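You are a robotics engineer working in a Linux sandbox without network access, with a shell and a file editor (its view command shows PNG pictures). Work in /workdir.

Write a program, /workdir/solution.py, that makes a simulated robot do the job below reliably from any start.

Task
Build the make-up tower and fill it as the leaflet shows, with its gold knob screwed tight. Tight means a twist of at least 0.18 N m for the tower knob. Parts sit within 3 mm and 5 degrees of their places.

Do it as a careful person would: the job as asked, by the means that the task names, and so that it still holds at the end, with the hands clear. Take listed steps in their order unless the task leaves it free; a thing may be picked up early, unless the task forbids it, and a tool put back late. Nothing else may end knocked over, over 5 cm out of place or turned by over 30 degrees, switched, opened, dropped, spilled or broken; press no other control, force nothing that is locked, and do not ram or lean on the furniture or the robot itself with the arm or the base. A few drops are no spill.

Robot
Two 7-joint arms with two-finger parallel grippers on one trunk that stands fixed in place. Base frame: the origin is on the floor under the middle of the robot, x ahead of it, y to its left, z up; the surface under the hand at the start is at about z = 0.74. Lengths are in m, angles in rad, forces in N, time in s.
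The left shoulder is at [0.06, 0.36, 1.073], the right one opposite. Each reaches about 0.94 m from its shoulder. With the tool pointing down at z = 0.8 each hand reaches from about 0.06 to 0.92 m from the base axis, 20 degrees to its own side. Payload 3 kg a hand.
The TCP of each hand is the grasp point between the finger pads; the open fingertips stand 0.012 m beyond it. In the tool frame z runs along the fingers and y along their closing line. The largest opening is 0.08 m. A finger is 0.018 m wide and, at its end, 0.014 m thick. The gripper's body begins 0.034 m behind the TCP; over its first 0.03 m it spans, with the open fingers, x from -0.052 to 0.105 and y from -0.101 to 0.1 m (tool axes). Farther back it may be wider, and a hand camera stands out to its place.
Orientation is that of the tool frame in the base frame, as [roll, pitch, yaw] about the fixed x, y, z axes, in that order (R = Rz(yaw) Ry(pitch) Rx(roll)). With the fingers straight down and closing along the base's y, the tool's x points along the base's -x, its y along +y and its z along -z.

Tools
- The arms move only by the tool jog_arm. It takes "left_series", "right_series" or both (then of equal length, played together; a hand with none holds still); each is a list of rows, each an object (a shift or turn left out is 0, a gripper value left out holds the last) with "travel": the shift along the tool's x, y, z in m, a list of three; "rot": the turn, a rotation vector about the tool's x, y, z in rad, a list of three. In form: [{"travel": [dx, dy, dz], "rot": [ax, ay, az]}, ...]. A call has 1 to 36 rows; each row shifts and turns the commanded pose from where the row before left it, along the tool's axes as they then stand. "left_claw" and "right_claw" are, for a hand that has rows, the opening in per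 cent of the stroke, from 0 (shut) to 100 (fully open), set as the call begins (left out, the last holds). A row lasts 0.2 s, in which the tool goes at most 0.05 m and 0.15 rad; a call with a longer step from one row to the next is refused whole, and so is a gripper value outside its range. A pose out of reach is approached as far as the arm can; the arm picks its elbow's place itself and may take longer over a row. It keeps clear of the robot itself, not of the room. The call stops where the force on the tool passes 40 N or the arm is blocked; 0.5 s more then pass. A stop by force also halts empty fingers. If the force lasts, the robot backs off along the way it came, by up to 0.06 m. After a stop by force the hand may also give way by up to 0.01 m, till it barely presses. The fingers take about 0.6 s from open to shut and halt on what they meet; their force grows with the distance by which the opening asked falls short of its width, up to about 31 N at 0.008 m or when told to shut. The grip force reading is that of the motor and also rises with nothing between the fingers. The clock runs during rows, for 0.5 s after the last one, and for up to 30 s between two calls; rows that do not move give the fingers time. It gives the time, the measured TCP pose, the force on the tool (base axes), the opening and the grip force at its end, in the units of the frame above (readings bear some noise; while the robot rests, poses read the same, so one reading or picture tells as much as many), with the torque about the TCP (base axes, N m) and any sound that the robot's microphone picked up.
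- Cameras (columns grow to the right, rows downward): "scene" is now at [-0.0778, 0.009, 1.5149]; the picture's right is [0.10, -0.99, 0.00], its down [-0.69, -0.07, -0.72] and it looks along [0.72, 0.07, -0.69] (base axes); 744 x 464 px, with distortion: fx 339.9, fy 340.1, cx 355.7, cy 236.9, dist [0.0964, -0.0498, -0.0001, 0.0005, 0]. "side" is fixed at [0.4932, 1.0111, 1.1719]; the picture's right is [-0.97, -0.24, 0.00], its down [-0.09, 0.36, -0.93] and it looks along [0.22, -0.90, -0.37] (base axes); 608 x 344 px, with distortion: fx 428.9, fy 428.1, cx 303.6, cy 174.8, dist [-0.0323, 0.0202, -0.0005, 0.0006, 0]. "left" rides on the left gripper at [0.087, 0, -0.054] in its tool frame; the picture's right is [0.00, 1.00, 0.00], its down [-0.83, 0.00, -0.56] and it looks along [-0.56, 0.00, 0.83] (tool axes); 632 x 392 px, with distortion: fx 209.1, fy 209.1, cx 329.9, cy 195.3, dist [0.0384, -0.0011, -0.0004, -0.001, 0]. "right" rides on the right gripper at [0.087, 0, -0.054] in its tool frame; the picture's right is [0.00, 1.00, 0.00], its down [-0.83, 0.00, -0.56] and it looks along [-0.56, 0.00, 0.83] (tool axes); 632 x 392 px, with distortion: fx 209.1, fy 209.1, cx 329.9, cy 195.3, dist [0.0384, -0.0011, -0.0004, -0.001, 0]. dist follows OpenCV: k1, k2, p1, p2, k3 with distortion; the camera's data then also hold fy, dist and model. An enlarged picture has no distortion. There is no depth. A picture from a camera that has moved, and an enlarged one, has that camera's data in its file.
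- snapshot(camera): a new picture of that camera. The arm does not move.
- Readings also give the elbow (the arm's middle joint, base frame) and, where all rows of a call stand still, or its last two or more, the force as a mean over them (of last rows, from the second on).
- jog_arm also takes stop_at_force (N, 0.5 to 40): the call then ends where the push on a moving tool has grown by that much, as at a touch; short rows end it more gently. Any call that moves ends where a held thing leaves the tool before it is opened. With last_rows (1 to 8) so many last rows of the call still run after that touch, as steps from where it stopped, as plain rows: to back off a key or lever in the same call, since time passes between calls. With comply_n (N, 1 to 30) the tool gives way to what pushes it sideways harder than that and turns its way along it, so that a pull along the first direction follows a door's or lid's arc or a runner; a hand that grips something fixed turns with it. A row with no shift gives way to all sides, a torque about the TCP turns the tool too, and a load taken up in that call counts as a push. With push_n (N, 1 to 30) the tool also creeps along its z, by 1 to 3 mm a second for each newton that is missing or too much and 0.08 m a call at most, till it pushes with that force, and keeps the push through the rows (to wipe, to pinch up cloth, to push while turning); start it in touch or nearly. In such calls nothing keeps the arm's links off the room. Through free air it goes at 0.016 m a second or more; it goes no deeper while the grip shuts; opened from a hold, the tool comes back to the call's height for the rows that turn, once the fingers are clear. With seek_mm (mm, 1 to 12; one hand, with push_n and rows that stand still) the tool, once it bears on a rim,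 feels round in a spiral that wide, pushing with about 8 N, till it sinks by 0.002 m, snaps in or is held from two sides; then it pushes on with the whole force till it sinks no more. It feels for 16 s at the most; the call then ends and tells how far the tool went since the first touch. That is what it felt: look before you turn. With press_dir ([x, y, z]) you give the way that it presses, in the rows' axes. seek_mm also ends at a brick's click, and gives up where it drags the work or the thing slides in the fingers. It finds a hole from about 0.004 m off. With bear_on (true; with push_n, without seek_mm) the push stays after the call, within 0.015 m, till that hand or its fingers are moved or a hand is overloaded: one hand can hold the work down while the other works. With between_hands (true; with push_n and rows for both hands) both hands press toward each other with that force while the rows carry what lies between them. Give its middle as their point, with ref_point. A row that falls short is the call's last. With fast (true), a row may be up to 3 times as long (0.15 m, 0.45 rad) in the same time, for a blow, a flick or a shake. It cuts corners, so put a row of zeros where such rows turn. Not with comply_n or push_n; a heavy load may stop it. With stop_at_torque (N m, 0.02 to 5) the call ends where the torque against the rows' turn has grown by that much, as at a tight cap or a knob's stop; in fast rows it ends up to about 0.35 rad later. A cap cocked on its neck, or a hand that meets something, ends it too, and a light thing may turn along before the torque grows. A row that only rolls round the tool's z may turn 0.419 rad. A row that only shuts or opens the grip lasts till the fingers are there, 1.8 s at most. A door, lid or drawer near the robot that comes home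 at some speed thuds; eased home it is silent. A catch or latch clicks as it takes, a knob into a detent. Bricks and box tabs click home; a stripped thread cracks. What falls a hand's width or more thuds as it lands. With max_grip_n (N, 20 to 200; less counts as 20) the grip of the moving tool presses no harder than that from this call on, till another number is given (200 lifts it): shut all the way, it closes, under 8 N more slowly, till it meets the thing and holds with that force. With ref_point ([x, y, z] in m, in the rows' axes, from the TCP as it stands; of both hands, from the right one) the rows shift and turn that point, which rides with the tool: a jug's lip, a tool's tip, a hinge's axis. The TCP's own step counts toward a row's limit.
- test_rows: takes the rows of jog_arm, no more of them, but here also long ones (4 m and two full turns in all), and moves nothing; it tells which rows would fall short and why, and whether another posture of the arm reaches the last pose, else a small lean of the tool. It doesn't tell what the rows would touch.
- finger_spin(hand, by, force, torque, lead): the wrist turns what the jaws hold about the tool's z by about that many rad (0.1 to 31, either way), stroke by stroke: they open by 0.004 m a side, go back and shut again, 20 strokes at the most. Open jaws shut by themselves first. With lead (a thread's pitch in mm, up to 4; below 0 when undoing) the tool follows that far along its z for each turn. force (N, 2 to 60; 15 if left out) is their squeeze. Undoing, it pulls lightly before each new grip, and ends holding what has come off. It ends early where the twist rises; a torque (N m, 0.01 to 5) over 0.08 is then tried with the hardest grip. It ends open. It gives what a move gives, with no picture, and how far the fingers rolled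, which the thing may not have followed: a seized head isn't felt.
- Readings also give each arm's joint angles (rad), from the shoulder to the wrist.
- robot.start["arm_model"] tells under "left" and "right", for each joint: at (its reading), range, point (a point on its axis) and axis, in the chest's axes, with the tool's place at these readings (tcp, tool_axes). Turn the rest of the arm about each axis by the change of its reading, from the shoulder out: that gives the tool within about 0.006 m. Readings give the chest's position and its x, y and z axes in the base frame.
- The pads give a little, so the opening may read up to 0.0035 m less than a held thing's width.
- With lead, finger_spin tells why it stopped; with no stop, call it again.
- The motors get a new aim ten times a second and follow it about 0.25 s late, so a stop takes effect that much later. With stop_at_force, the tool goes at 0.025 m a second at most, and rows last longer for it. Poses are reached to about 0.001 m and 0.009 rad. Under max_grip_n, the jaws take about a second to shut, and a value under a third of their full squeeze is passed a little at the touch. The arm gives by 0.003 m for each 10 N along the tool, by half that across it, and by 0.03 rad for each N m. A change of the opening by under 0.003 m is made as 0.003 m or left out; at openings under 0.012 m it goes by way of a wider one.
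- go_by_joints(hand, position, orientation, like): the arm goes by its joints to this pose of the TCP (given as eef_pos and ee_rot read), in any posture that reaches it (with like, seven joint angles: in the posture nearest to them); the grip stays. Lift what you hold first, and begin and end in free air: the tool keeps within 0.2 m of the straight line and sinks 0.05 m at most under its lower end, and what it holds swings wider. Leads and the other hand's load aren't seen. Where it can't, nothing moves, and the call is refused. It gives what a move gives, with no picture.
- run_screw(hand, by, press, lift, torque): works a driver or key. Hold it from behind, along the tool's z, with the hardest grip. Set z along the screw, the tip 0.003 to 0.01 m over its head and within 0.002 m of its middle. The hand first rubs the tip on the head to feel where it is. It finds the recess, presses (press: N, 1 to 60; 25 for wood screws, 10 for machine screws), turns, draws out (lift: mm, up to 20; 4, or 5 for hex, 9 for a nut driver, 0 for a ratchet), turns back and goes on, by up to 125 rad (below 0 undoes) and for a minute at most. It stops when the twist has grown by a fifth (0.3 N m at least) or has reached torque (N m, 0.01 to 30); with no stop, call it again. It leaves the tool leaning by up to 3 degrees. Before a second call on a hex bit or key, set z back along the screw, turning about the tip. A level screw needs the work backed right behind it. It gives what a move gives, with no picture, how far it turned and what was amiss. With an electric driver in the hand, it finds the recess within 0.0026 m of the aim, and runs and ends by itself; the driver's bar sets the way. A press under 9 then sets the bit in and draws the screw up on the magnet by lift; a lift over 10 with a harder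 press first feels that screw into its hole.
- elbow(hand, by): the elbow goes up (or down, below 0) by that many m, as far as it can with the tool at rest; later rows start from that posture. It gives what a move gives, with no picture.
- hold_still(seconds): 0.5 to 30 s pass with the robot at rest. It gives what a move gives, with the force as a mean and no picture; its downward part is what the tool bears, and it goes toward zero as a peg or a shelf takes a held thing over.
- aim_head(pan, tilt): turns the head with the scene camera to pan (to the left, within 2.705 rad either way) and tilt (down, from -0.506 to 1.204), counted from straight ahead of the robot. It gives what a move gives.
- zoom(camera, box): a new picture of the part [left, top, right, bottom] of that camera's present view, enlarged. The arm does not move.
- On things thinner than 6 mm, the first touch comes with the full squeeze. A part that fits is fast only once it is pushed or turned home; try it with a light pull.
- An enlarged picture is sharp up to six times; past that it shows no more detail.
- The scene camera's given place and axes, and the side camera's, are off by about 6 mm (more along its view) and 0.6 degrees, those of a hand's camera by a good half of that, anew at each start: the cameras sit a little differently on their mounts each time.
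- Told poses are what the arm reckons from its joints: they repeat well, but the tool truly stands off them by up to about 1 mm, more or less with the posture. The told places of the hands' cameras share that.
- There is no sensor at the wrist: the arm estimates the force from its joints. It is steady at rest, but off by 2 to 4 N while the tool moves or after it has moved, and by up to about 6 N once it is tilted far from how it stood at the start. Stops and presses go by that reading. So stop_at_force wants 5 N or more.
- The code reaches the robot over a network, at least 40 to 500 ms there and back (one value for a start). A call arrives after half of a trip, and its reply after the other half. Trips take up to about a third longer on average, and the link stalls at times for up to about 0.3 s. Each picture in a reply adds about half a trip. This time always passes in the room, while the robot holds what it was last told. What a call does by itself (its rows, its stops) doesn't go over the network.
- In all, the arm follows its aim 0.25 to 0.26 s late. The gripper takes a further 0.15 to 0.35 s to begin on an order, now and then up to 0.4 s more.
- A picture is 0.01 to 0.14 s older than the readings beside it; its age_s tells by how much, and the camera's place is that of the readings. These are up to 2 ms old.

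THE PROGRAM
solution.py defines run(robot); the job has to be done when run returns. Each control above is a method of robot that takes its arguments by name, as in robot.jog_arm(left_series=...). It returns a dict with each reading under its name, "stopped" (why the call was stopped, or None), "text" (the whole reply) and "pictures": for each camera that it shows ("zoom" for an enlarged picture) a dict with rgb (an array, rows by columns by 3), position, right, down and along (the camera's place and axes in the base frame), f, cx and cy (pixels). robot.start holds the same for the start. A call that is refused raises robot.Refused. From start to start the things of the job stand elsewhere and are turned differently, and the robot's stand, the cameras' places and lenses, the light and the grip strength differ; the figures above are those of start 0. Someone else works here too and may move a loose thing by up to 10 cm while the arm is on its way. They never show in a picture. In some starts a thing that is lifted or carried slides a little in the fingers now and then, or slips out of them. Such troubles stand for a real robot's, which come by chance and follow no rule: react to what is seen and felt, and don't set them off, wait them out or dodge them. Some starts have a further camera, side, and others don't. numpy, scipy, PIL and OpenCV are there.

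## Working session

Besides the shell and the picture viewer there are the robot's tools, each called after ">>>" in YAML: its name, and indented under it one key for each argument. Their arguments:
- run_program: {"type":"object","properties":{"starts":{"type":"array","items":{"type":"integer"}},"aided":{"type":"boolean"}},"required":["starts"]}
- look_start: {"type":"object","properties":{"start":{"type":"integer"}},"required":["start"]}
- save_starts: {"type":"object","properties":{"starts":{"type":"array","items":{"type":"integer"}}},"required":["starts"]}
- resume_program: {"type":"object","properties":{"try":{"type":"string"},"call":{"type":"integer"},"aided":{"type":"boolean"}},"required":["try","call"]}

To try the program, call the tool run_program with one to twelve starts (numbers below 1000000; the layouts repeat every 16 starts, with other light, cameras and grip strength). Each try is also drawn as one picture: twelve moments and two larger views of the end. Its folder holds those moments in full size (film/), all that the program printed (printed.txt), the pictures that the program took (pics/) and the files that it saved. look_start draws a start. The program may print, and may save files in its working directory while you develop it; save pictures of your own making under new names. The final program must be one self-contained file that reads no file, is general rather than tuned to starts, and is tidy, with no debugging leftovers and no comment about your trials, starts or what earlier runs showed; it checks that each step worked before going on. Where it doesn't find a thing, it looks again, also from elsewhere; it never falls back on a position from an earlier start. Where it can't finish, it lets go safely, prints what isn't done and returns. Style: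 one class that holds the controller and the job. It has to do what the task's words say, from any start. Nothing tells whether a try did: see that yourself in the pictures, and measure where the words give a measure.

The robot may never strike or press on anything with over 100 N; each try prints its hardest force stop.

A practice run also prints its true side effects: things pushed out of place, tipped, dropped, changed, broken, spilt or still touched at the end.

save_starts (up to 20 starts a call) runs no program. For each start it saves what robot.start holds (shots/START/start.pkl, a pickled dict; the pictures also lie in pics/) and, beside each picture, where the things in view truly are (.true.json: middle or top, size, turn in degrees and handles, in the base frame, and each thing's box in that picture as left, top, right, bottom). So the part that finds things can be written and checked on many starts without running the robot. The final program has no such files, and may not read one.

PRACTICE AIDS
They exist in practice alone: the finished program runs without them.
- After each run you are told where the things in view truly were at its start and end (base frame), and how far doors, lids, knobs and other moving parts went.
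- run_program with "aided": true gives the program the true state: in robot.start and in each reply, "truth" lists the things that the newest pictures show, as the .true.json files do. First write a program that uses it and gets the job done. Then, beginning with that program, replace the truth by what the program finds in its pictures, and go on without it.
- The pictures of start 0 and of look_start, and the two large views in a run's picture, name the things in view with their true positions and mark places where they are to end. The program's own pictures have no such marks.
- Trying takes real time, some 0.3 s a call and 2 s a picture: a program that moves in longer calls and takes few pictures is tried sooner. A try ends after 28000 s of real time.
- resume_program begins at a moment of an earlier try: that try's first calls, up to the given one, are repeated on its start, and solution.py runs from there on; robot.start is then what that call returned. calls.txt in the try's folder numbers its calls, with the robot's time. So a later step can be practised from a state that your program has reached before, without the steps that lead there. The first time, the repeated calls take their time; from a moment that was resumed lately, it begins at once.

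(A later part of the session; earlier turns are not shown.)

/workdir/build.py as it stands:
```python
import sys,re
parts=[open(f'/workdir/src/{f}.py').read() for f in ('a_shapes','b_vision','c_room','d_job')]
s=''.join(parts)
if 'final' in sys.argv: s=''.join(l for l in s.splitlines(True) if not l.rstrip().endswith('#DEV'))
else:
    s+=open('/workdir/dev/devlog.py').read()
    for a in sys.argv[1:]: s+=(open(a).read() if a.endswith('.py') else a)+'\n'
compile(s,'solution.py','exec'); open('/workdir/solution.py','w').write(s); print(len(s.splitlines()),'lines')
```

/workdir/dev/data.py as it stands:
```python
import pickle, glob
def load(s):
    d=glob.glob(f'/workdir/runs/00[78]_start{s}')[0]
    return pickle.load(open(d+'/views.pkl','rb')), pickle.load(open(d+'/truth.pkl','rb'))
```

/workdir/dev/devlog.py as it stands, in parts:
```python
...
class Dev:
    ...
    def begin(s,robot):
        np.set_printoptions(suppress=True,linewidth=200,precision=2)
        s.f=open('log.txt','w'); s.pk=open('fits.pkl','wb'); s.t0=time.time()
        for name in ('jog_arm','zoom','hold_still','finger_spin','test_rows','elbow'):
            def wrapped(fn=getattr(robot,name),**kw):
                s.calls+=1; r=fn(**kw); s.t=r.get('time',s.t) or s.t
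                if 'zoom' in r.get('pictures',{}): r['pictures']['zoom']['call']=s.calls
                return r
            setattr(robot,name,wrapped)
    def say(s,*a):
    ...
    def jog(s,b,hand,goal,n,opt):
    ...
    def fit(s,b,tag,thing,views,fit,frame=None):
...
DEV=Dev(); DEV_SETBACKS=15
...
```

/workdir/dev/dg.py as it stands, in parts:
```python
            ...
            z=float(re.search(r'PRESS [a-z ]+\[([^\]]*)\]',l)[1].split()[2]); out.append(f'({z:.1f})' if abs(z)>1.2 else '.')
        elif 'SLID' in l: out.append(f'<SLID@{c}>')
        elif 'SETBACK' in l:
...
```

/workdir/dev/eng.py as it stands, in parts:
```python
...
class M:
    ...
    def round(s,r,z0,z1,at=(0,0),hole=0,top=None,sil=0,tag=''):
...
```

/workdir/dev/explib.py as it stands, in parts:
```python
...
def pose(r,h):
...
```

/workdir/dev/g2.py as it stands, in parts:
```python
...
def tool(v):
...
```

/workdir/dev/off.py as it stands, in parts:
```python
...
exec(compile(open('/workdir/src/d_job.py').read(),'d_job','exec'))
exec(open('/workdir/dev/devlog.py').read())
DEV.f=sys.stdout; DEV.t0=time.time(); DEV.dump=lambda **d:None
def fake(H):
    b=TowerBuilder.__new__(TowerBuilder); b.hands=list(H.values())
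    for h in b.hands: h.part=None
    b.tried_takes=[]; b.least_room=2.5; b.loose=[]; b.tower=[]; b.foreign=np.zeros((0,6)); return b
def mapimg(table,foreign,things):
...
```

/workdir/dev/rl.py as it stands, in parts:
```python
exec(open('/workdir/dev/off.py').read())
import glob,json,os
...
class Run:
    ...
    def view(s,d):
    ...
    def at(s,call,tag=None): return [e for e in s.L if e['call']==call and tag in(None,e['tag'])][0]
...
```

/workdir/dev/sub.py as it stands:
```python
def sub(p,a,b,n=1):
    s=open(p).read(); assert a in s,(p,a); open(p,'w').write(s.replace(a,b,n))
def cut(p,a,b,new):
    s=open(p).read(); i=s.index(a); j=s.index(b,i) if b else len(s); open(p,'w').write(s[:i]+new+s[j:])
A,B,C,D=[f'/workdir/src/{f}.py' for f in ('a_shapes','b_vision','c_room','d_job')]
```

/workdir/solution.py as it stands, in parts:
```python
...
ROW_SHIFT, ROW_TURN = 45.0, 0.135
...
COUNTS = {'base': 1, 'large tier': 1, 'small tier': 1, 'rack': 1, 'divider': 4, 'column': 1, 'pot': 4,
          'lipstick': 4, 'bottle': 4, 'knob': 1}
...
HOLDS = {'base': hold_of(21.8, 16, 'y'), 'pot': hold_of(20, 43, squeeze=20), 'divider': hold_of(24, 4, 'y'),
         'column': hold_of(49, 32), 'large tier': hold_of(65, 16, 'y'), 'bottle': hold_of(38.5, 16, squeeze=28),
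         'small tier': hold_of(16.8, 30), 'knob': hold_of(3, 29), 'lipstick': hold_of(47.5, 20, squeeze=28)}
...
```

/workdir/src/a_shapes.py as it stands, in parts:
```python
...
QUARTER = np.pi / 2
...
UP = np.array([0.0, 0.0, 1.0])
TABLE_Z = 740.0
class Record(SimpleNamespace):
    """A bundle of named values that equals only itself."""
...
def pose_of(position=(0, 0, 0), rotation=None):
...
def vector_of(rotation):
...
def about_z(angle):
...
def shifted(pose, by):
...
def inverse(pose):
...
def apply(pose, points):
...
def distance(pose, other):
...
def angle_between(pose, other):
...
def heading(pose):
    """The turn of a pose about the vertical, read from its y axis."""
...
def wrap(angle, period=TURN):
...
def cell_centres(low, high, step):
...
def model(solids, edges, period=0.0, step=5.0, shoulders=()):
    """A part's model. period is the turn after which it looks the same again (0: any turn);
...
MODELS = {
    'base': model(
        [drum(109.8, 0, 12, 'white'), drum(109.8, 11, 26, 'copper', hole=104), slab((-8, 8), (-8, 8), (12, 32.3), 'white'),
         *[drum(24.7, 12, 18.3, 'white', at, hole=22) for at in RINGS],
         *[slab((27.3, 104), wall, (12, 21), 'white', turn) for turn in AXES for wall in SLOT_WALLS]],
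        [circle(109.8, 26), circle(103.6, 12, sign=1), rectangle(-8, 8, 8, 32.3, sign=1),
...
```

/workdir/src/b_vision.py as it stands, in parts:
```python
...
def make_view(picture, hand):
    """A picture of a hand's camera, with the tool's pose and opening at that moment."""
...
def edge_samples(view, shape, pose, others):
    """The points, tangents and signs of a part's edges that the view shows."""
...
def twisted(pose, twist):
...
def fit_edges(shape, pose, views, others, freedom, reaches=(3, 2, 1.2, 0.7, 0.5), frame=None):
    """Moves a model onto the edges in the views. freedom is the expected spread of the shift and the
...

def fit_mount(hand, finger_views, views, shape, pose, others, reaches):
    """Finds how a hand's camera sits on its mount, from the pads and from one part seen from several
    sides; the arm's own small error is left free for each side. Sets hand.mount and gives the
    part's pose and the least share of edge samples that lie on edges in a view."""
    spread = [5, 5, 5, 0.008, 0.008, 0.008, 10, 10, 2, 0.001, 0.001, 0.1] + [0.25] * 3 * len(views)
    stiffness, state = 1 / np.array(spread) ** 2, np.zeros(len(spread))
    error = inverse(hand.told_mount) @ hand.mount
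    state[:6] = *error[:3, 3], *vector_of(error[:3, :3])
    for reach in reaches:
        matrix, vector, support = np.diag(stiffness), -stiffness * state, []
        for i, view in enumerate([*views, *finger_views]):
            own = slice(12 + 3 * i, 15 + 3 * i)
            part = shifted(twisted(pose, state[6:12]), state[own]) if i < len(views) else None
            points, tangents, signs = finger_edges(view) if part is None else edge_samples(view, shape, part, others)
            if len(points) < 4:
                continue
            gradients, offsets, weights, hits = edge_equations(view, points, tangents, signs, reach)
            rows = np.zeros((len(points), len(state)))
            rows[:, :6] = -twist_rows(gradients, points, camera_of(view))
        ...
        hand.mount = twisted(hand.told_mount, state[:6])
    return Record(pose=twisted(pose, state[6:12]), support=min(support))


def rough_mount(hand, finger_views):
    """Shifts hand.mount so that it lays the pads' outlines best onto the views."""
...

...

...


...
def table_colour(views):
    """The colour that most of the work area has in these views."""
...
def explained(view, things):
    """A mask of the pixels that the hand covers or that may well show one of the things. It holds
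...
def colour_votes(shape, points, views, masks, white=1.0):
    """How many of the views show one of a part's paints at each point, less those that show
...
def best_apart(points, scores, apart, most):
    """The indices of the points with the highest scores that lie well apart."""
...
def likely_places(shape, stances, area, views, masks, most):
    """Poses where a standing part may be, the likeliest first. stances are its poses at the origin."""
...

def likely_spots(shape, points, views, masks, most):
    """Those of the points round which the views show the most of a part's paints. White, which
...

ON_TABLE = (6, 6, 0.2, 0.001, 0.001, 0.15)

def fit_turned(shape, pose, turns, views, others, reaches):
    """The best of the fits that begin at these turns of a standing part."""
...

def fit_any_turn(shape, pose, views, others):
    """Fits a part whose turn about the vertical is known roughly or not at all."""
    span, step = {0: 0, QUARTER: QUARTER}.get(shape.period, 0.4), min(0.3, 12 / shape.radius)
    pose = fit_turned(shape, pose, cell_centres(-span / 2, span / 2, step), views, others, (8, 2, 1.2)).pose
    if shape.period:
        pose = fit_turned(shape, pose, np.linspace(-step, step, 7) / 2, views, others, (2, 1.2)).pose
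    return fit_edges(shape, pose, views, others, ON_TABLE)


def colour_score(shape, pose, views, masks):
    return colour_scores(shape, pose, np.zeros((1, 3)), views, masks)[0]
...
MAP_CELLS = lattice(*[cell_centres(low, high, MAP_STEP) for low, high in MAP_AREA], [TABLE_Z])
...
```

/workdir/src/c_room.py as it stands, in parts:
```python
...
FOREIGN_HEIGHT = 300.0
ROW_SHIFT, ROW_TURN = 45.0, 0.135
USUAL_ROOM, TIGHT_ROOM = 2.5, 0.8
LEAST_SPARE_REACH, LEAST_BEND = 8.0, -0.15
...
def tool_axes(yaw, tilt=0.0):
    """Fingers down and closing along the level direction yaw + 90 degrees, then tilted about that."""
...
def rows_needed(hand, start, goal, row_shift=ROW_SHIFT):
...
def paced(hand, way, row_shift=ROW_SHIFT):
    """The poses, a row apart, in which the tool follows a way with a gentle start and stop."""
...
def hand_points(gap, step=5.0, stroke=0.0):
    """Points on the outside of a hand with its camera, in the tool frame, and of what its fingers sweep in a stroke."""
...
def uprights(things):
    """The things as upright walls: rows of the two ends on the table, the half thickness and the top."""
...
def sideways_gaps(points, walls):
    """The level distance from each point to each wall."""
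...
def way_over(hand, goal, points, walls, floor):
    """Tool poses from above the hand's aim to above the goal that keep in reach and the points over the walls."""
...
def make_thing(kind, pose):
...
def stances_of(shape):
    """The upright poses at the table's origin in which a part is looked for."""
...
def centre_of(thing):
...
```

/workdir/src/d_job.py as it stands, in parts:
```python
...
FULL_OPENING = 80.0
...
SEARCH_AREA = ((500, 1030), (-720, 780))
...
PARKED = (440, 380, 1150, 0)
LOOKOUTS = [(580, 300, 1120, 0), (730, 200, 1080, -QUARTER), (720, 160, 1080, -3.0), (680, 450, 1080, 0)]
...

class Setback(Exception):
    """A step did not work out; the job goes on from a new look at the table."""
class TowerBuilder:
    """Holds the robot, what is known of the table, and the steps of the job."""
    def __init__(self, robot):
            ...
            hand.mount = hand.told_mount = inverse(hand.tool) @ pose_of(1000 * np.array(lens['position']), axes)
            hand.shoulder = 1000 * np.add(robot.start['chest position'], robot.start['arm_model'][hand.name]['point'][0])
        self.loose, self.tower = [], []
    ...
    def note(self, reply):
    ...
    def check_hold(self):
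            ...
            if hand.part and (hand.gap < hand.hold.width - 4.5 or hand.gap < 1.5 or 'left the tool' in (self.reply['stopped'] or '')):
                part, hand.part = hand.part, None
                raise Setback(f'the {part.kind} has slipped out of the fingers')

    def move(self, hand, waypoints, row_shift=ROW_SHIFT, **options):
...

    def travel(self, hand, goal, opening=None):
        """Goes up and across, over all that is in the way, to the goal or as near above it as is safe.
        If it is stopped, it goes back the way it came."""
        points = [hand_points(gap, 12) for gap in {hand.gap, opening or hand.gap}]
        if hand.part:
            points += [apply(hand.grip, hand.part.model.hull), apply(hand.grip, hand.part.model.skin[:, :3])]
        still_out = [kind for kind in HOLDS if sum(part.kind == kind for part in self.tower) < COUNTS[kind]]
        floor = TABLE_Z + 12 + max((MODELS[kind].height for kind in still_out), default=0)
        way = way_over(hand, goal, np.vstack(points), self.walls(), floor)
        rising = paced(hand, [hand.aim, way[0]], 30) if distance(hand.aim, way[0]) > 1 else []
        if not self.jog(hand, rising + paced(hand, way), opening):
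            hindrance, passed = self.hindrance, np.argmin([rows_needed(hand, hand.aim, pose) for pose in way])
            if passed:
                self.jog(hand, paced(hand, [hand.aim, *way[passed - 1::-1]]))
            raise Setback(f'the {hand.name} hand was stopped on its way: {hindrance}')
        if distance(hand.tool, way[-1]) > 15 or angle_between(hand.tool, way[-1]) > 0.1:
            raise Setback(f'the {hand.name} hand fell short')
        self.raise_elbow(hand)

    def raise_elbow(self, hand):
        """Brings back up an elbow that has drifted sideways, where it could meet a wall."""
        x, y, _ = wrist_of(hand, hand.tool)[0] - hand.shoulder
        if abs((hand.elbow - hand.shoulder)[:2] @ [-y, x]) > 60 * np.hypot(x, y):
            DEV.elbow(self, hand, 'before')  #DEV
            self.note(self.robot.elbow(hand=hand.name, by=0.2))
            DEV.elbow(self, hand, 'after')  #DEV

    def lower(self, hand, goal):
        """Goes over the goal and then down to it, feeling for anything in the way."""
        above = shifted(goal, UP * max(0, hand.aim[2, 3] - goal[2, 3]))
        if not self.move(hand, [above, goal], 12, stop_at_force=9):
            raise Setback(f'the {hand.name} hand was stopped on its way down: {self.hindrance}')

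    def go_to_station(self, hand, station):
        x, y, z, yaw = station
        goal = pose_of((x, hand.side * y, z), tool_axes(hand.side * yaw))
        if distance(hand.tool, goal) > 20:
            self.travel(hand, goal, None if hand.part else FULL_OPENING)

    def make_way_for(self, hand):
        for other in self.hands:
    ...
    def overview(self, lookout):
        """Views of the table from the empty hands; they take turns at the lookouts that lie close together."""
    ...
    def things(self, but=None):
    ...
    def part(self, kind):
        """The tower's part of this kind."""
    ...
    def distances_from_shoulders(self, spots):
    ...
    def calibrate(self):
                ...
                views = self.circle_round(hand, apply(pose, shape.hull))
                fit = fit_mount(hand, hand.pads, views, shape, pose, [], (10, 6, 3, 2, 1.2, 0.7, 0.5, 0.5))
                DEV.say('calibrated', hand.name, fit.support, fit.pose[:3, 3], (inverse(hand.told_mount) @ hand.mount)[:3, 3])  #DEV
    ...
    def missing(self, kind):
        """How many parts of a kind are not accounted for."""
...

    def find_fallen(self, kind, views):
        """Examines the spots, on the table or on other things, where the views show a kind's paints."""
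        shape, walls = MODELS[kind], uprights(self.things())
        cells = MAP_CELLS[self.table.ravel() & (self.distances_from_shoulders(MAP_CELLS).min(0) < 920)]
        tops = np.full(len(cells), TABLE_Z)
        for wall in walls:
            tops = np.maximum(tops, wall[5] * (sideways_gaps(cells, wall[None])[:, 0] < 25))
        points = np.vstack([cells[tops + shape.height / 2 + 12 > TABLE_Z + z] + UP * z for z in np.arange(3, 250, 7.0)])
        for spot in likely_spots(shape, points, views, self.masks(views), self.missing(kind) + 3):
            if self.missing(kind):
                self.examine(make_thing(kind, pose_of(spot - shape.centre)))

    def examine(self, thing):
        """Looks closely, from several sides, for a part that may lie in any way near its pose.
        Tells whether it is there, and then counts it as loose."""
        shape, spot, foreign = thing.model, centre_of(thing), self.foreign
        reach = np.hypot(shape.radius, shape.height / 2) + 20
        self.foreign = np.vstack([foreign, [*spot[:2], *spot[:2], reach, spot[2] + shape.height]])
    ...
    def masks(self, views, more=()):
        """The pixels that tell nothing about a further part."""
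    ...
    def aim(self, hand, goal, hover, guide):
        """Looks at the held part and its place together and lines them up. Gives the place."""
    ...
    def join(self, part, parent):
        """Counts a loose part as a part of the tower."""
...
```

```bash
cd /workdir && cp -r src bak/src_028b && cat > dev/e9.py <<'E'
exec(open('/workdir/dev/sub.py').read())
# calibration from several turns
sub(B,'''def fit_mount(hand, finger_views, views, shape, pose, others, reaches):
    """Finds how a hand's camera sits on its mount, from the pads and from one part seen from several
    sides; the arm's own small error is left free for each side. Sets hand.mount and gives the
    part's pose and the least share of edge samples that lie on edges in a view."""
    spread = [5, 5, 5, 0.008, 0.008, 0.008, 10, 10, 2, 0.001, 0.001, 0.1] + [0.25] * 3 * len(views)
    stiffness, state = 1 / np.array(spread) ** 2, np.zeros(len(spread))
    error = inverse(hand.told_mount) @ hand.mount
    state[:6] = *error[:3, 3], *vector_of(error[:3, :3])
    for reach in reaches:
        matrix, vector, support = np.diag(stiffness), -stiffness * state, []
''','''def fit_mount(hand, mount, finger_views, views, shape, pose):
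    """Finds how a hand's camera sits, beginning at this mount, from the pads and from one part seen from
    several sides; the arm's own small error is left free for each side. Gives the mount, the part's
    pose and the least share of edge samples that lie on edges in a view."""
    spread = [5, 5, 5, 0.008, 0.008, 0.008, 10, 10, 2, 0.001, 0.001, 0.1] + [0.25] * 3 * len(views)
    stiffness, state = 1 / np.array(spread) ** 2, np.zeros(len(spread))
    hand.mount, error = mount, inverse(hand.told_mount) @ mount
    state[:6] = *error[:3, 3], *vector_of(error[:3, :3])
    for reach in (10, 6, 3, 2, 1.2, 0.7, 0.5, 0.5):
        matrix, vector, support = np.diag(stiffness), -stiffness * state, []
''')
sub(B,"edge_samples(view, shape, part, others)\n            if len(points) < 4:","edge_samples(view, shape, part, [])\n            if len(points) < 4:")
sub(B,"return Record(pose=twisted(pose, state[6:12]), support=min(support))","return Record(mount=hand.mount, pose=twisted(pose, state[6:12]), support=min(support))")
sub(B,'''def rough_mount(hand, finger_views):''','''def fit_mount_any_turn(hand, finger_views, views, shape, pose):
    """Sets hand.mount by the best of the fits that begin at several turns of the part. Gives that fit."""
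    rough = hand.mount
    best = max((fit_mount(hand, rough, finger_views, views, shape, pose @ pose_of(rotation=about_z(turn)))
                for turn in np.arange(0, shape.period - 0.01, shape.period / 12)), key=lambda fit: fit.support)
    hand.mount = best.mount
    return best


def rough_mount(hand, finger_views):''')
sub(D,"fit = fit_mount(hand, hand.pads, views, shape, pose, [], (10, 6, 3, 2, 1.2, 0.7, 0.5, 0.5))","fit = fit_mount_any_turn(hand, hand.pads, views, shape, pose)")
E
python dev/e9.py; cat dev/lib.py; cat > dev/t40.py <<'E'
# calibration replay from the first pictures of a run
exec(open('/workdir/dev/rl.py').read())
for name in sys.argv[1:]:
    r=Run(name); H=r.H
    def V(call,h):
        p=r.pic[call]; j=json.load(open(p[:-3]+'json')); cam=pose_of(1000*np.array(j['position']),Rotation.from_matrix(np.array([j['right'],j['down'],j['along']]).T).as_matrix())
        h.tool=cam@inverse(h.told_mount); h.gap=80.; return make_view(dict(j,rgb=np.array(Image.open(p).convert('RGB')),call=call),h)
    cs=sorted(r.pic); L,R_=H['left'],H['right']
    views=[V(cs[0],L),V(cs[1],L),V(cs[2],R_),V(cs[3],R_)]
    for h,c in ((L,cs[4]),(R_,cs[5])):
        h.pads=[V(c,h)]; rough_mount(h,h.pads); h.table_colour=table_colour([v for v in views if v.hand is h])
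    shape=MODELS['base']; places=likely_places(shape,stances_of(shape),SEARCH_AREA,views,[explained(v,[]) for v in views],1)
    f=fit_any_turn(shape,places[0],views,[]); pose=f.pose; print(name,'first',pose[:3,3].round(1),np.degrees(heading(pose)).round(1),round(f.support,2))
    vs=[V(c,L) for c in cs[6:10]]; rough=L.mount; t=time.time()
    for turn in np.arange(0,shape.period-.01,shape.period/12):
        f=fit_mount(L,rough,L.pads,vs,shape,pose@pose_of(rotation=about_z(turn))); print('  %.0f -> %.1f %.2f'%(np.degrees(turn),np.degrees(heading(f.pose)),f.support),f.pose[:3,3].round(1),(inverse(L.told_mount)@f.mount)[:3,3].round(1))
    print(time.time()-t)
E
python dev/t40.py 028_start53 028_start51
```

```text
import sys, pickle, time
sys.path.insert(0,'/workdir/dev')
for f in ('a_shapes','b_vision','c_room'): exec(compile(open(f'/workdir/src/{f}.py').read(),f,'exec'))
from data import load
from vm import mont
np.set_printoptions(suppress=True,linewidth=170,precision=3)
KIND={'tower base':'base','cream pot':'pot','divider':'divider','tower column':'column','large tier':'large tier','small tier':'small tier','serum bottle':'bottle','black lipstick':'lipstick'}
MOUNT=pose_of((86.4,0,-52.6),np.array([[0,1,0],[-0.8268,0,-0.5625],[-0.5625,0,0.8268]]).T)
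def newhands(): return {h:Record(name=h,side=sd,shoulder=np.array([60,360*sd,1073.]),mount=MOUNT,told_mount=MOUNT,table_colour=None) for h,sd in(('left',1),('right',-1))}
def toolpose(r,h): return pose_of(np.array(r[h+'_eef_pos'])*1000,Rotation.from_euler('xyz',r[h+'_ee_rot']).as_matrix())
def mk(d,H):
    h=d['cam']; H[h].tool=toolpose(d['r'],h); H[h].gap=d['r'][h+'_finger_gap']*1000; v=make_view(d,H[h]); v.rgb=d['rgb']; v.tag=d['tag']; return v
def truth_things(T):
    out=[]
    for t in T:
        k=KIND[t['name']]; c=np.array(t['centre'])*1000
        out.append(Record(kind=k,model=MODELS[k],pose=pose_of([c[0],c[1],748 if k=='divider' else 740],about_z(np.radians(t['yaw'])))))
    return out
def overlay(v,things,fingers=False,r=14):
    im=np.clip(v.image,0,255).astype(np.uint8).copy() if not hasattr(v,'rgb') else v.rgb.copy()
    S=[edge_samples(v,t.model,t.pose,[o for o in things if o is not t]) for t in things]
    if fingers: S.append(finger_edges(v))
    for P,T,s in S:
        if len(P)<4: continue
        hit=edge_equations(v,P,T,s,0.5)[3]
        for u,h in zip(project(v,P)[0],hit): cv2.circle(im,tuple(np.round(u*16).astype(int)),r,(0,200,255) if h else (255,0,0),-1,cv2.LINE_AA,4)
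    return im
def setup(s,tags=('survey',)):
    V,T=load(s); H=newhands(); M=pickle.load(open('/workdir/dev/mounts.pkl','rb'))[s]; views=[]
    for h in H:
        H[h].mount=M[h][0]; vs=[mk(d,H) for d in V if d['cam']==h]
        for v in vs: v.tool=shifted(v.tool,-M[h][1])
        H[h].table_colour=table_colour([v for v in vs if v.tag=='survey']); views+=[v for v in vs if v.tag in tags]
    return H,views,truth_things(T)
def all_rows(view,shape,pose):
    eye=apply(inverse(pose),camera_of(view)[:3,3]); rows=[shape.edges]
    for solid in shape.solids:
        if solid.outline:
            toward=eye[:2]-solid.at; spread=np.arccos(min(1,solid.radius/max(np.hypot(*toward),1e-6)))
            for side in(-spread,spread):
                x,y=solid.at+polar(solid.radius,np.arctan2(toward[1],toward[0])+side); rows.append(line((x,y,solid.z0),(x,y,solid.z1),count=8))
    for *centre, radius in shape.shoulders:
        rows += [line((x, -1.5, z), (x, 1.5, z)) for x, z in grazing_points(np.array(centre), radius, eye[::2])]
    return np.vstack(rows)
_circle=circle
def fitdims(build,dims,obs,sig=1.0,free=(3,3,.2,.001,.001,.05),reaches=(2,1.5,1.2,1,.7,.7,.5,.5),fixed=(),kin=0.15,quiet=False):
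    """obs: list of [pose,views,others]"""
    global circle
    def circle(radius,z,at=(0,0),sign=0):
        a=cell_centres(0,TURN,TURN/48); one=np.ones((48,1)); return np.hstack([polar(radius,a)+at,z*one,polar(1,a+QUARTER),0*one,sign*one])
    names=list(dims); nd=len(names); nv=sum(len(o[1]) for o in obs)
    x0=np.r_[list(dims.values()),np.zeros(6*len(obs)+3*nv)]; x=x0.copy(); S=1/np.r_[[1e-4 if n in fixed else sig for n in names],np.tile(free,len(obs)),np.full(3*nv,kin)]**2
    for reach in reaches:
        mk_=lambda y:build(Record(**dict(zip(names,y)))); m=mk_(x[:nd]); ms=[mk_(x[:nd]+0.01*np.eye(nd)[k]) for k in range(nd)]
        A=np.diag(S); b=-S*(x-x0); j=nd+6*len(obs); hits=[]; out=[]
        for i,(p0,views,others) in enumerate(obs):
            for v in views:
                p=shifted(twisted(p0,x[nd+6*i:nd+6*i+6]),x[j:j+3]); rows=all_rows(v,m,p); P=apply(p,rows[:,:3]); ok=visible(v,P,[(m.solids,p),*in_front(v,m,p,others)])
                if ok.sum()>3:
                    g,off,w,hit=edge_equations(v,P[ok],rows[ok,3:6]@p[:3,:3].T,rows[ok,6],reach); J=np.zeros((ok.sum(),len(x)))
                    for k in range(nd): J[:,k]=(g*(apply(p,all_rows(v,ms[k],p)[ok,:3])-P[ok])).sum(1)/0.01
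                    J[:,nd+6*i:nd+6*i+6]=twist_rows(g,P[ok],p); J[:,j:j+3]=g; A+=J.T@(J*w[:,None]); b+=J.T@(w*off); hits+=list(hit); out.append((v,Record(model=m,pose=p)))
                j+=3
        x=x+np.linalg.solve(A,b)
    sd=np.sqrt(np.diag(np.linalg.inv(A))); circle=_circle
    if not quiet: print(' '.join(f'{n}={a:.2f}({e:.2f})' for n,a,e in zip(names,x,sd)),'support',np.mean(hits).round(2),'dz',x[nd+2:nd+6*len(obs):6].round(2)[:8])
    return dict(zip(names,x)),out
028_start53 first [663.5   8.8 740.7] -40.4 0.85
  0 -> -40.3 0.92 [662.8   8.9 739.3] [-3.  -0.7 -2. ]
  7 -> -33.5 0.30 [662.8   8.8 739.4] [-3.  -0.7 -2. ]
  15 -> -26.0 0.25 [662.9   8.6 739.5] [-3.1 -0.8 -1.9]
  22 -> -18.4 0.26 [662.9   8.8 739.4] [-3.1 -0.8 -1.9]
  30 -> -10.8 0.28 [662.9   8.7 739.4] [-2.9 -0.8 -1.9]
  37 -> -3.4 0.25 [662.9   8.7 739.4] [-3.2 -0.8 -1.9]
  45 -> 4.6 0.24 [662.8   8.7 739.4] [-3.2 -0.8 -1.9]
  52 -> 12.0 0.26 [663.    8.6 739.5] [-3.2 -0.9 -1.9]
  60 -> 19.9 0.29 [663.    8.6 739.5] [-3.2 -0.8 -1.9]
  68 -> 27.3 0.24 [663.    8.8 739.4] [-3.3 -0.8 -1.9]
  75 -> 34.8 0.26 [662.9   8.7 739.4] [-3.1 -0.8 -1.9]
  82 -> 42.4 0.31 [662.9   8.9 739.4] [-3.1 -0.8 -1.9]
2.696249485015869
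028_start51 first [774.2 -75.1 740.3] -15.2 0.9
  0 -> -15.1 0.93 [776.4 -74.7 740.1] [-0.7 -1.5 -3.8]
  7 -> -7.9 0.30 [776.  -75.5 738.5] [-0.3 -1.4 -3.8]
  15 -> -0.1 0.24 [776.8 -76.1 738.6] [-0.1 -1.5 -3.8]
  22 -> 7.4 0.26 [776.2 -75.5 738.1] [-0.3 -1.1 -4. ]
  30 -> 14.9 0.29 [775.9 -75.6 738.3] [-0.2 -1.3 -3.9]
  37 -> 22.5 0.27 [776.  -75.6 738.3] [-0.3 -1.4 -3.9]
  45 -> 30.1 0.25 [776.6 -76.2 738.6] [-0.3 -1.4 -3.9]
  52 -> 37.7 0.25 [776.7 -76.2 738.7] [-0.4 -1.4 -3.8]
  60 -> 45.0 0.27 [775.8 -75.5 738.4] [-0.2 -1.3 -3.9]
  68 -> 52.6 0.25 [776.2 -75.2 738.6] [-0.4 -1.5 -3.8]
  75 -> 60.3 0.23 [776.  -76.  738.7] [-0.2 -1.4 -3.9]
  82 -> 67.9 0.29 [776.4 -75.3 738.7] [-0.5 -1.4 -3.8]
2.8415589332580566
```

```bash
cd /workdir && cat > dev/t41.py <<'E'
exec(open('/workdir/dev/t40.py').read().split("    vs=[V")[0]+'''
    vs=[V(c,L) for c in cs[6:10]]; rough=L.mount
    print('  overview',' '.join('%.0f:%.2f'%(d,fit_edges(shape,pose@pose_of(rotation=about_z(np.radians(d))),views,[],ON_TABLE,(8,2,1.2)).support) for d in np.arange(-8,8.1,1)))
    print('  mount',' '.join('%.0f:%.2f'%(d,fit_mount(L,rough,L.pads,vs,shape,pose@pose_of(rotation=about_z(np.radians(d)))).support) for d in np.arange(-8,8.1,1)))
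''')
E
python dev/t41.py 028_start53 028_start51 028_start52 028_start54
```

```text
028_start53 first [663.5   8.8 740.7] -40.4 0.85
  overview -8:0.36 -7:0.37 -6:0.33 -5:0.34 -4:0.34 -3:0.39 -2:0.85 -1:0.84 0:0.85 1:0.85 2:0.81 3:0.37 4:0.41 5:0.40 6:0.39 7:0.38 8:0.37
  mount -8:0.29 -7:0.33 -6:0.32 -5:0.29 -4:0.29 -3:0.31 -2:0.92 -1:0.92 0:0.92 1:0.92 2:0.93 3:0.30 4:0.26 5:0.27 6:0.25 7:0.30 8:0.29
028_start51 first [774.2 -75.1 740.3] -15.2 0.9
  overview -8:0.41 -7:0.42 -6:0.36 -5:0.42 -4:0.42 -3:0.50 -2:0.89 -1:0.89 0:0.90 1:0.90 2:0.90 3:0.62 4:0.43 5:0.43 6:0.38 7:0.41 8:0.41
  mount -8:0.30 -7:0.30 -6:0.32 -5:0.32 -4:0.32 -3:0.34 -2:0.93 -1:0.93 0:0.93 1:0.93 2:0.43 3:0.34 4:0.29 5:0.28 6:0.30 7:0.31 8:0.32
028_start52 first [758.5  70.9 737.5] -3.2 0.79
  overview -8:0.37 -7:0.36 -6:0.37 -5:0.35 -4:0.36 -3:0.46 -2:0.75 -1:0.78 0:0.78 1:0.79 2:0.79 3:0.50 4:0.40 5:0.39 6:0.37 7:0.32 8:0.30
  mount -8:0.32 -7:0.25 -6:0.28 -5:0.28 -4:0.34 -3:0.32 -2:0.92 -1:0.92 0:0.92 1:0.92 2:0.93 3:0.32 4:0.33 5:0.29 6:0.30 7:0.33 8:0.34
028_start54 first [787.   75.9 739.2] -10.5 0.94
  overview -8:0.43 -7:0.45 -6:0.38 -5:0.40 -4:0.41 -3:0.48 -2:0.94 -1:0.94 0:0.94 1:0.94 2:0.94 3:0.49 4:0.49 5:0.46 6:0.37 7:0.43 8:0.43
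  mount -8:0.36 -7:0.38 -6:0.37 -5:0.36 -4:0.35 -3:0.37 -2:0.93 -1:0.93 0:0.94 1:0.93 2:0.93 3:0.38 4:0.34 5:0.35 6:0.35 7:0.37 8:0.36
```

```bash
cd /workdir && cp bak/src_028b/* src/ && python - <<'E'
exec(open('/workdir/dev/sub.py').read())
sub(B,"def fit_mount(hand, finger_views, views, shape, pose, others, reaches):","def fit_mount(hand, finger_views, views, shape, pose):")
sub(B,"    state[:6] = *error[:3, 3], *vector_of(error[:3, :3])\n    for reach in reaches:","    state[:6] = *error[:3, 3], *vector_of(error[:3, :3])\n    for reach in (10, 6, 3, 2, 1.2, 0.7, 0.5, 0.5):")
sub(B,"edge_samples(view, shape, part, others)\n            if len(points) < 4:","edge_samples(view, shape, part, [])\n            if len(points) < 4:")
sub(D,"fit = fit_mount(hand, hand.pads, views, shape, pose, [], (10, 6, 3, 2, 1.2, 0.7, 0.5, 0.5))","fit = fit_mount(hand, hand.pads, views, shape, pose)")
E
cat dev/t10.py; grep -n "fit_turned" src/*.py; cat > dev/t42.py <<'E'
# old against new fit_any_turn, from random start turns, on recorded first surveys
exec(open('/workdir/dev/rl.py').read())
def new_fit(shape, pose, views, others):
    span = {0: 0, QUARTER: QUARTER}.get(shape.period, 0.4)
    pose = fit_turned(shape, pose, cell_centres(-span / 2, span / 2, 5.5 / shape.radius), views, others, (8, 2, 1.2)).pose
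    return fit_edges(shape, pose, views, others, ON_TABLE)
rng=np.random.default_rng(0); res={}
print({k:(round(m.radius),round(m.period,2)) for k,m in MODELS.items()})
for name in sys.argv[1:]:
    r=Run(name); S=[s for s in r.L if s['tag']=='survey'][0]; views=[r.view(d) for d in S['views']]; things=[make_thing(*o) for o in S['loose']]
    for i,t in enumerate(things):
        if t.model.period and t.kind not in('divider','rack'):
            span={0: 0, QUARTER: QUARTER}.get(t.model.period, 0.3)
            for k in range(4):
                p=shifted(t.pose@pose_of(rotation=about_z(rng.uniform(-span/2,span/2))),[*rng.uniform(-4,4,2),0])
                for tag,f in(('old',fit_any_turn),('new',new_fit)):
                    t0=time.time(); g=f(t.model,p,views,things[:i]); e=abs(wrap(heading(g.pose)-heading(t.pose),t.model.period))
                    res.setdefault((t.kind,tag),[]).append((np.degrees(e)>1.5,g.support,time.time()-t0))
for k,v in res.items(): v=np.array(v); print(k,len(v),'bad',int(v[:,0].sum()),'sup %.2f t %.2f'%tuple(v[:,1:].mean(0)))
E
python dev/t42.py 028_start5{1,2,3,4,5,6,7,8}
```

```text
exec(open('/workdir/dev/rl.py').read())
def state(name,i=-1):
    r=Run(name); e=[e for e in r.L if e['tag']=='state'][i]; b=fake(r.H)
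    b.loose=[make_thing(*t) for t in e['loose']]; b.tower=[make_thing(*t) for t in e['tower']]; b.foreign=e['foreign']; b.free_cells=e['free']
    return r,b
if __name__=='__main__':
  for name,kind,i in (('016_start7','lipstick',-1),('016_start6','pot',-1),('015_start3','divider',0)):
    try: r,b=state(name,i)
    except Exception as ex: print(name,ex); continue
    print(name)
    for t in b.tower: print('  ',t.kind,t.pose[:3,3],round(np.degrees(heading(t.pose)),1),round(lean(t.pose),3))
    step=[s for s in STEPS if s.kind==kind][0]; goals=b.open_places(step); th=b.loose_of(kind)[0]; walls=b.walls(th); hold=HOLDS[kind]; pts=hand_points(hold.opening)
    print('loose',[(t.kind,t.pose[:3,3].round()) for t in b.loose])
    for g in goals:
        best=[]
        for hand in b.hands:
            for tilt in TILTS[:7]:
                for grip in grips_of(th.model,hold,tilt):
                    for turn in turns_of(th.model):
                        tool=g@turn@grip
                        best.append((round(min(clearance(arm_points(hand,tool,pts),walls),99),1),round(spare_reach(hand,tool)),round(wrist_roll(hand,tool),1),hand.name,tilt,round(heading(tool),2)))
        print(g[:3,3],sorted(best)[::-1][:3])
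src/b_vision.py:408:def fit_turned(shape, pose, turns, views, others, reaches):
src/b_vision.py:417:    pose = fit_turned(shape, pose, cell_centres(-span / 2, span / 2, step), views, others, (8, 2, 1.2)).pose
src/b_vision.py:419:        pose = fit_turned(shape, pose, np.linspace(-step, step, 7) / 2, views, others, (2, 1.2)).pose
{'base': (110, 1.57), 'pot': (22, 0.0), 'divider': (35, 3.14), 'rack': (83, 3.14), 'column': (16, 1.57), 'large tier': (88, 1.57), 'bottle': (14, 0.0), 'small tier': (49, 1.57), 'knob': (15, 0.0), 'lipstick': (10, 0.0)}
('base', 'old') 32 bad 5 sup 0.84 t 0.64
('base', 'new') 32 bad 0 sup 0.91 t 1.07
('large tier', 'old') 32 bad 0 sup 0.85 t 0.59
('large tier', 'new') 32 bad 0 sup 0.85 t 0.90
('small tier', 'old') 32 bad 0 sup 0.83 t 0.32
('small tier', 'new') 32 bad 0 sup 0.83 t 0.44
('column', 'old') 32 bad 0 sup 0.95 t 0.14
('column', 'new') 32 bad 0 sup 0.94 t 0.08
```

```bash
cd /workdir && diff -r src bak/src_028b | head -40; grep -n "suspect" src/d_job.py
```

```text
diff -r src/b_vision.py bak/src_028b/b_vision.py
240c240
< def fit_mount(hand, finger_views, views, shape, pose):
---
> def fit_mount(hand, finger_views, views, shape, pose, others, reaches):
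248c248
<     for reach in (10, 6, 3, 2, 1.2, 0.7, 0.5, 0.5):
---
>     for reach in reaches:
253c253
<             points, tangents, signs = finger_edges(view) if part is None else edge_samples(view, shape, part, [])
---
>             points, tangents, signs = finger_edges(view) if part is None else edge_samples(view, shape, part, others)
diff -r src/d_job.py bak/src_028b/d_job.py
264c264
<                 fit = fit_mount(hand, hand.pads, views, shape, pose)
---
>                 fit = fit_mount(hand, hand.pads, views, shape, pose, [], (10, 6, 3, 2, 1.2, 0.7, 0.5, 0.5))
45:        self.tried_takes, self.suspect, self.hindrance = [], None, None
296:        """Finds all the parts and maps the table. What may be the suspect, the part that
298:        suspect, self.suspect = self.suspect, None
299:        trusted = [thing for thing in self.loose if thing is not suspect]
300:        self.loose = [thing for thing in self.loose if thing is not suspect or not has_fallen(thing)]
304:        doubtful = [thing for thing in self.loose if suspect and thing.kind == suspect.kind
514:        thing.pose, hand.hold, opening, self.suspect = plan.take, plan.hold, plan.hold.opening, thing
608:        self.suspect = None
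641:        part.parent, self.tried_takes, self.suspect, self.least_room = parent, [], None, USUAL_ROOM
722:        self.suspect = self.release(hand)
```

```bash
cd /workdir && python - <<'E'
exec(open('/workdir/dev/sub.py').read())
cut(B,"def fit_turned(shape","def colour_score(shape",'''def fit_any_turn(shape, pose, views, others):
    """Fits a standing part whose turn about the vertical is known roughly or not at all."""
    span = {0: 0, QUARTER: QUARTER}.get(shape.period, 0.4)
    starts = [pose @ pose_of(rotation=about_z(turn)) for turn in cell_centres(-span / 2, span / 2, 5.5 / shape.radius)]
    rough = max((fit_edges(shape, start, views, others, ON_TABLE, (8, 2, 1.2)) for start in starts), key=lambda fit: fit.support)
    return fit_edges(shape, rough.pose, views, others, ON_TABLE)


''')
cut(B,"def likely_spots(","ON_TABLE =",'''def likely_spots(shape, points, odds, views, masks, most):
    """Those of the points, each with its odds, round which the views show the most of a part's
    paints. White, which is all over the room, counts neither way."""
    votes = colour_votes(shape, points, views, masks, white=0)
    points, weights = points[votes > 1], (odds * votes ** 2)[votes > 1]
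    clusters = cKDTree(points).query_ball_point(points, 20) if len(points) else []
    scores = [weights[cluster].sum() for cluster in clusters]
    return [np.average(points[clusters[i]], 0, weights[clusters[i]]) for i in best_apart(points, scores, 60, most)]


''')
cut(D,"    def find_fallen(self","    def examine(self",'''    def find_fallen(self, kind, views):
        """Examines the spots, on the table or on other things, where the views show a kind's paints:
        first those near where such a part was lost, last those that have been examined in vain."""
        shape, walls = MODELS[kind], uprights(self.things())
        cells = MAP_CELLS[self.table.ravel() & (self.distances_from_shoulders(MAP_CELLS).min(0) < 920)]
        tops = np.full(len(cells), TABLE_Z)
        for wall in walls:
            tops = np.maximum(tops, wall[5] * (sideways_gaps(cells, wall[None])[:, 0] < 25))
        points = np.vstack([cells[tops + shape.height / 2 + 12 > TABLE_Z + z] + UP * z for z in np.arange(3, 250, 7.0)])
        odds = 1 / (1 + np.sum((points - self.lost_at.get(kind, points))[:, :2] ** 2, axis=1) / 250 ** 2)
        for spot in self.searched[kind]:
            odds[np.linalg.norm(points - spot, axis=1) < 35] *= 0.4
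        for spot in likely_spots(shape, points, odds, views, self.masks(views), self.missing(kind) + 3):
            if self.missing(kind) and not self.examine(make_thing(kind, pose_of(spot - shape.centre))):
                self.searched[kind].append(spot)

''')
sub(D,"        self.tried_takes, self.suspect, self.hindrance = [], None, None\n","        self.tried_takes, self.suspect, self.hindrance = [], None, None\n        self.lost_at, self.searched = {}, {kind: [] for kind in HOLDS}\n")
sub(D,"                part, hand.part = hand.part, None\n","                part, hand.part = hand.part, None\n                self.lost_at[part.kind], self.searched[part.kind] = hand.tool[:3, 3], []\n")
sub(D,"            hand.shoulder = 1000 *","            hand.easy_joints = list(robot.start[hand.name + '_joint angles'])\n            hand.shoulder = 1000 *")
cut(D,"    def travel(self","    def raise_elbow(self",'''    def travel(self, hand, goal, opening=None):
        """Goes to the goal or as near above it as is safe. A shoulder that has swung round, where its
        joints would run into their stops, is first turned back."""
        joints = self.reply[hand.name + '_joint angles']
        if max(abs(joints[0]), abs(joints[2])) > 1.7:
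            self.cross(hand, station_of(hand, LOOKOUTS[0]))
            self.note(self.robot.go_by_joints(hand=hand.name, position=list(self.reply[hand.name + '_eef_pos']),
                                              orientation=list(self.reply[hand.name + '_ee_rot']), like=hand.easy_joints))
            DEV.say('NOTE unwound', hand.name, np.array(joints), np.array(self.reply[hand.name + '_joint angles']), self.reply['stopped'])  #DEV
            hand.aim = hand.tool
            self.check_hold()
        self.cross(hand, goal, opening)

    def cross(self, hand, goal, opening=None):
        """Goes up and across, over all that is in the way. If it is stopped, it goes back the way it came."""
        points = [hand_points(gap, 12) for gap in {hand.gap, opening or hand.gap}]
        if hand.part:
            points += [apply(hand.grip, hand.part.model.hull), apply(hand.grip, hand.part.model.skin[:, :3])]
        still_out = [kind for kind in HOLDS if sum(part.kind == kind for part in self.tower) < COUNTS[kind]]
        floor = TABLE_Z + 12 + max((MODELS[kind].height for kind in still_out), default=0)
        way = way_over(hand, goal, np.vstack(points), self.walls(), floor)
        pace = CARRYING_SHIFT if hand.part else ROW_SHIFT
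        rising = paced(hand, [hand.aim, way[0]], min(pace, 30)) if distance(hand.aim, way[0]) > 1 else []
        if not self.jog(hand, rising + paced(hand, way, pace), opening):
            hindrance, passed = self.hindrance, np.argmin([rows_needed(hand, hand.aim, pose) for pose in way])
            if passed:
                self.jog(hand, paced(hand, [hand.aim, *way[passed - 1::-1]], pace))
            self.raise_elbow(hand)
            raise Setback(f'the {hand.name} hand was stopped on its way: {hindrance}')
        if distance(hand.tool, way[-1]) > 15 or angle_between(hand.tool, way[-1]) > 0.1:
            raise Setback(f'the {hand.name} hand fell short')
        self.raise_elbow(hand)

''')
cut(D,"    def go_to_station(self","    def make_way_for(self",'''    def go_to_station(self, hand, station):
        goal = station_of(hand, station)
        if distance(hand.tool, goal) > 20:
            self.travel(hand, goal, None if hand.part else FULL_OPENING)

''')
sub(D,'''class Setback(Exception):''','''def station_of(hand, station):
    x, y, z, yaw = station
    return pose_of((x, hand.side * y, z), tool_axes(hand.side * yaw))


class Setback(Exception):''')
sub(C,"ROW_SHIFT, ROW_TURN = 45.0, 0.135\n","ROW_SHIFT, CARRYING_SHIFT, ROW_TURN = 45.0, 12.0, 0.135\n")
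sub('/workdir/dev/devlog.py',"'test_rows','elbow'):","'test_rows','elbow','go_by_joints'):")
sub('/workdir/dev/off.py',"b.tried_takes=[];","b.lost_at={}; b.searched={k:[] for k in HOLDS}; b.tried_takes=[];")
sub('/workdir/dev/dg.py',"        elif 'SLID' in l:","        elif 'NOTE unwound' in l: out.append(f' <UNWOUND@{c}>')\n        elif 'SLID' in l:")
E
python build.py; grep -n "SETBACK the lipstick" -B3 runs/028_start58/log.txt | cut -c1-200; sed -n 60,75p src/a_shapes.py; grep -n "def cell_centres" -A5 src/a_shapes.py
```

```text
2204 lines
805-[1017 2278]   refit lipstick d [ 0.14 -0.04  0.4 ] [ 0.  1. -0.] z 740.22 sup 0.95 126
806-[1018 2280]   jog r 1 [ 751. -573.  799.] err [ 0.53 -0.12 -0.18] [-1.  1. -5.] F [-0.6  1.1  0.1] gap 20.00 {'ip_n': 28, 'claw': 0.0} 
807-[1019 2282]   jog r 19 [ 659.  -68. 1009.] err [  92.14 -505.02 -136.27] [  -0.   -1. 1046.] F [-0.6  0.7  1.8] gap 0.00 {} stopped in row 5 (right hand): the held thing left the tool; the command
808:[1019 2282] SETBACK the lipstick has slipped out of the fingers
def distance(pose, other):
    return np.linalg.norm(pose[:3, 3] - other[:3, 3])


def angle_between(pose, other):
    return np.linalg.norm(vector_of(pose[:3, :3].T @ other[:3, :3]))


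def heading(pose):
    """The turn of a pose about the vertical, read from its y axis."""
    return np.arctan2(-pose[0, 1], pose[1, 1])


def lean(pose):
    """How far a part's own z axis is from the vertical."""
    return np.arccos(np.clip(pose[2, 2], -1, 1))
86:def cell_centres(low, high, step):
87-    count = max(1, int(round((high - low) / step)))
88-    return low + (high - low) * (np.arange(count) + 0.5) / count
89-
90-
91-def lattice(*axes):
```

```bash
cd /workdir && cat > dev/flip.py <<'E'
def run(robot):
    DEV.begin(robot); b=TowerBuilder(robot); b.overview(LOOKOUTS[0])
    for hand,like in ((b.hands[1],[2.56,0.3,-2.72,2.3,0.1,1.0,-0.29]),(b.hands[0],[-2.56,0.3,2.72,2.3,0.1,1.0,0.29])):
        r=b.reply
        b.note(robot.go_by_joints(hand=hand.name,position=list(r[hand.name+'_eef_pos']),orientation=list(r[hand.name+'_ee_rot']),like=like)); hand.aim=hand.tool
        print(hand.name,'flipped',b.reply[hand.name+'_joint angles'],b.reply['stopped'],hand.elbow)
        b.cross(hand,pose_of((700,hand.side*420,1000),tool_axes(0.5)))
        print('moved',b.reply[hand.name+'_joint angles'],hand.elbow)
        b.travel(hand,pose_of((660,hand.side*100,1000),tool_axes(-hand.side*2.0)))
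        print('after',b.reply[hand.name+'_joint angles'],hand.elbow,hand.tool[:3,3],hand.aim[:3,3])
        b.go_to_station(hand,PARKED)
E
python build.py dev/flip.py; python - <<'E'
exec(open('/workdir/dev/rl.py').read())
for spec,lost in (('028_start58:1073',[751,-573,873]),('028_start58:1234',[751,-573,873])):
    name,c=spec.split(':'); c=int(c); r=Run(name)
    e=r.at(c,'fallen'); S=[s for s in r.L if s['tag']=='survey' and s['call']<c][-1]; b=fake(r.H); b.loose=[make_thing(*o) for o in e['others']]
    b.table=[m for m in r.L if m['tag']=='map' and m['call']<c][-1]['table']; views=[r.view(d) for d in S['views']]
    for L in ({}, {'lipstick':np.array(lost,float)}):
        out=[]; b.lost_at=L; b.searched={k:[] for k in HOLDS}
        b.examine=lambda t: out.append(centre_of(t).round().astype(int).tolist())
        b.find_fallen(e['kind'],views); b.find_fallen(e['kind'],views); print(spec,L,*out)
E
```

```text
2216 lines
028_start58:1073 {} [708, -103, 757] [748, -44, 756] [635, -100, 772] [680, -121, 801] [732, -97, 755] [676, -102, 758] [758, -636, 756] [748, -42, 754]
028_start58:1073 {'lipstick': array([ 751., -573.,  873.])} [708, -103, 757] [758, -636, 756] [742, -588, 773] [749, -44, 756] [680, -109, 779] [737, -93, 751] [758, -636, 756] [633, -93, 759]
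028_start58:1234 {} [696, -102, 757] [749, -47, 757] [635, -99, 771] [757, -633, 757] [735, -91, 756] [681, -111, 781] [748, -40, 752] [751, -596, 757]
028_start58:1234 {'lipstick': array([ 751., -573.,  873.])} [696, -103, 757] [757, -633, 757] [749, -47, 757] [742, -586, 776] [735, -91, 756] [681, -112, 781] [757, -633, 757] [633, -96, 765]
```

>>> run_program:
  starts: [4]
  aided: true

```text
start 4: the program ran to its end; ended at 53 s after 21 calls; force stops 0; side effects: none; picture: runs/029_start4/film.png
truly, at the start (base frame, m): tower base middle [0.757, 0.067, 0.757], turned -93.0 degrees; cream pot middle [0.703, 0.623, 0.76], turned -98.0 degrees; divider middle [0.637, 0.518, 0.771], turned 2.0 degrees; cream pot middle [0.61, 0.29, 0.76], turned -124.0 degrees; divider middle [0.638, 0.483, 0.771], turned 2.0 degrees; cream pot middle [0.695, 0.236, 0.76], turned 165.0 degrees; divider middle [0.639, 0.448, 0.771], turned 2.0 degrees; cream pot middle [0.752, 0.483, 0.76], turned -140.0 degrees; divider middle [0.64, 0.413, 0.771], turned 2.0 degrees; tower column middle [0.922, -0.27, 0.784], turned -85.0 degrees; large tier middle [0.84, 0.345, 0.791], turned -90.0 degrees; small tier middle [0.816, -0.233, 0.755], turned -114.0 degrees; serum bottle middle [0.642, -0.378, 0.767], turned 155.0 degrees; black lipstick middle [0.632, -0.14, 0.774], turned 132.0 degrees; serum bottle middle [0.753, -0.404, 0.767], turned 168.0 degrees; black lipstick middle [0.852, -0.1, 0.774], turned 16.0 degrees
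truly, at the end (base frame, m): tower base middle [0.757, 0.067, 0.757], turned -93.0 degrees; cream pot middle [0.703, 0.623, 0.76], turned -98.0 degrees; divider middle [0.637, 0.518, 0.771], turned 2.0 degrees; cream pot middle [0.61, 0.29, 0.76], turned -124.0 degrees; divider middle [0.638, 0.483, 0.771], turned 2.0 degrees; cream pot middle [0.695, 0.236, 0.76], turned 165.0 degrees; divider middle [0.639, 0.448, 0.771], turned 2.0 degrees; cream pot middle [0.752, 0.483, 0.76], turned -140.0 degrees; divider middle [0.64, 0.413, 0.771], turned 2.0 degrees; tower column middle [0.922, -0.27, 0.784], turned -85.0 degrees; large tier middle [0.84, 0.345, 0.791], turned -90.0 degrees; small tier middle [0.816, -0.233, 0.755], turned -114.0 degrees; serum bottle middle [0.642, -0.378, 0.767], turned 155.0 degrees; black lipstick middle [0.632, -0.14, 0.774], turned 132.0 degrees; serum bottle middle [0.753, -0.404, 0.767], turned 168.0 degrees; black lipstick middle [0.852, -0.1, 0.774], turned 16.0 degrees
right flipped [2.443, 0.15, -2.37, 2.065, 0.117, 1.187, 0.021] None [ 105.  -323.1 1394. ]
moved [2.506, -0.415, -2.527, 1.777, -0.281, 1.04, -0.414] [ 240.8 -434.  1335.1]
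after [0.23, 0.391, 0.202, 1.73, -0.096, 1.031, -1.531] [ 246.  -299.3 1334. ] [ 660.5 -100.5 1000.3] [ 660. -100. 1000.]
left flipped [-2.386, 0.127, 2.527, 2.059, -0.079, 1.192, 0.176] None [ 111.9  376.  1395. ]
moved [-2.793, -0.391, 2.642, 1.782, 0.213, 1.019, 0.272] [ 249.   332.9 1338.1]
after [0.171, 0.4, 0.274, 1.724, -0.124, 1.038, -1.513] [ 248.8  305.  1332.9] [ 659.9   99.  1000.1] [ 660.  100. 1000.]
```

```bash
cd /workdir && python build.py && cp -r src bak/src_030
```

```text
2204 lines
```

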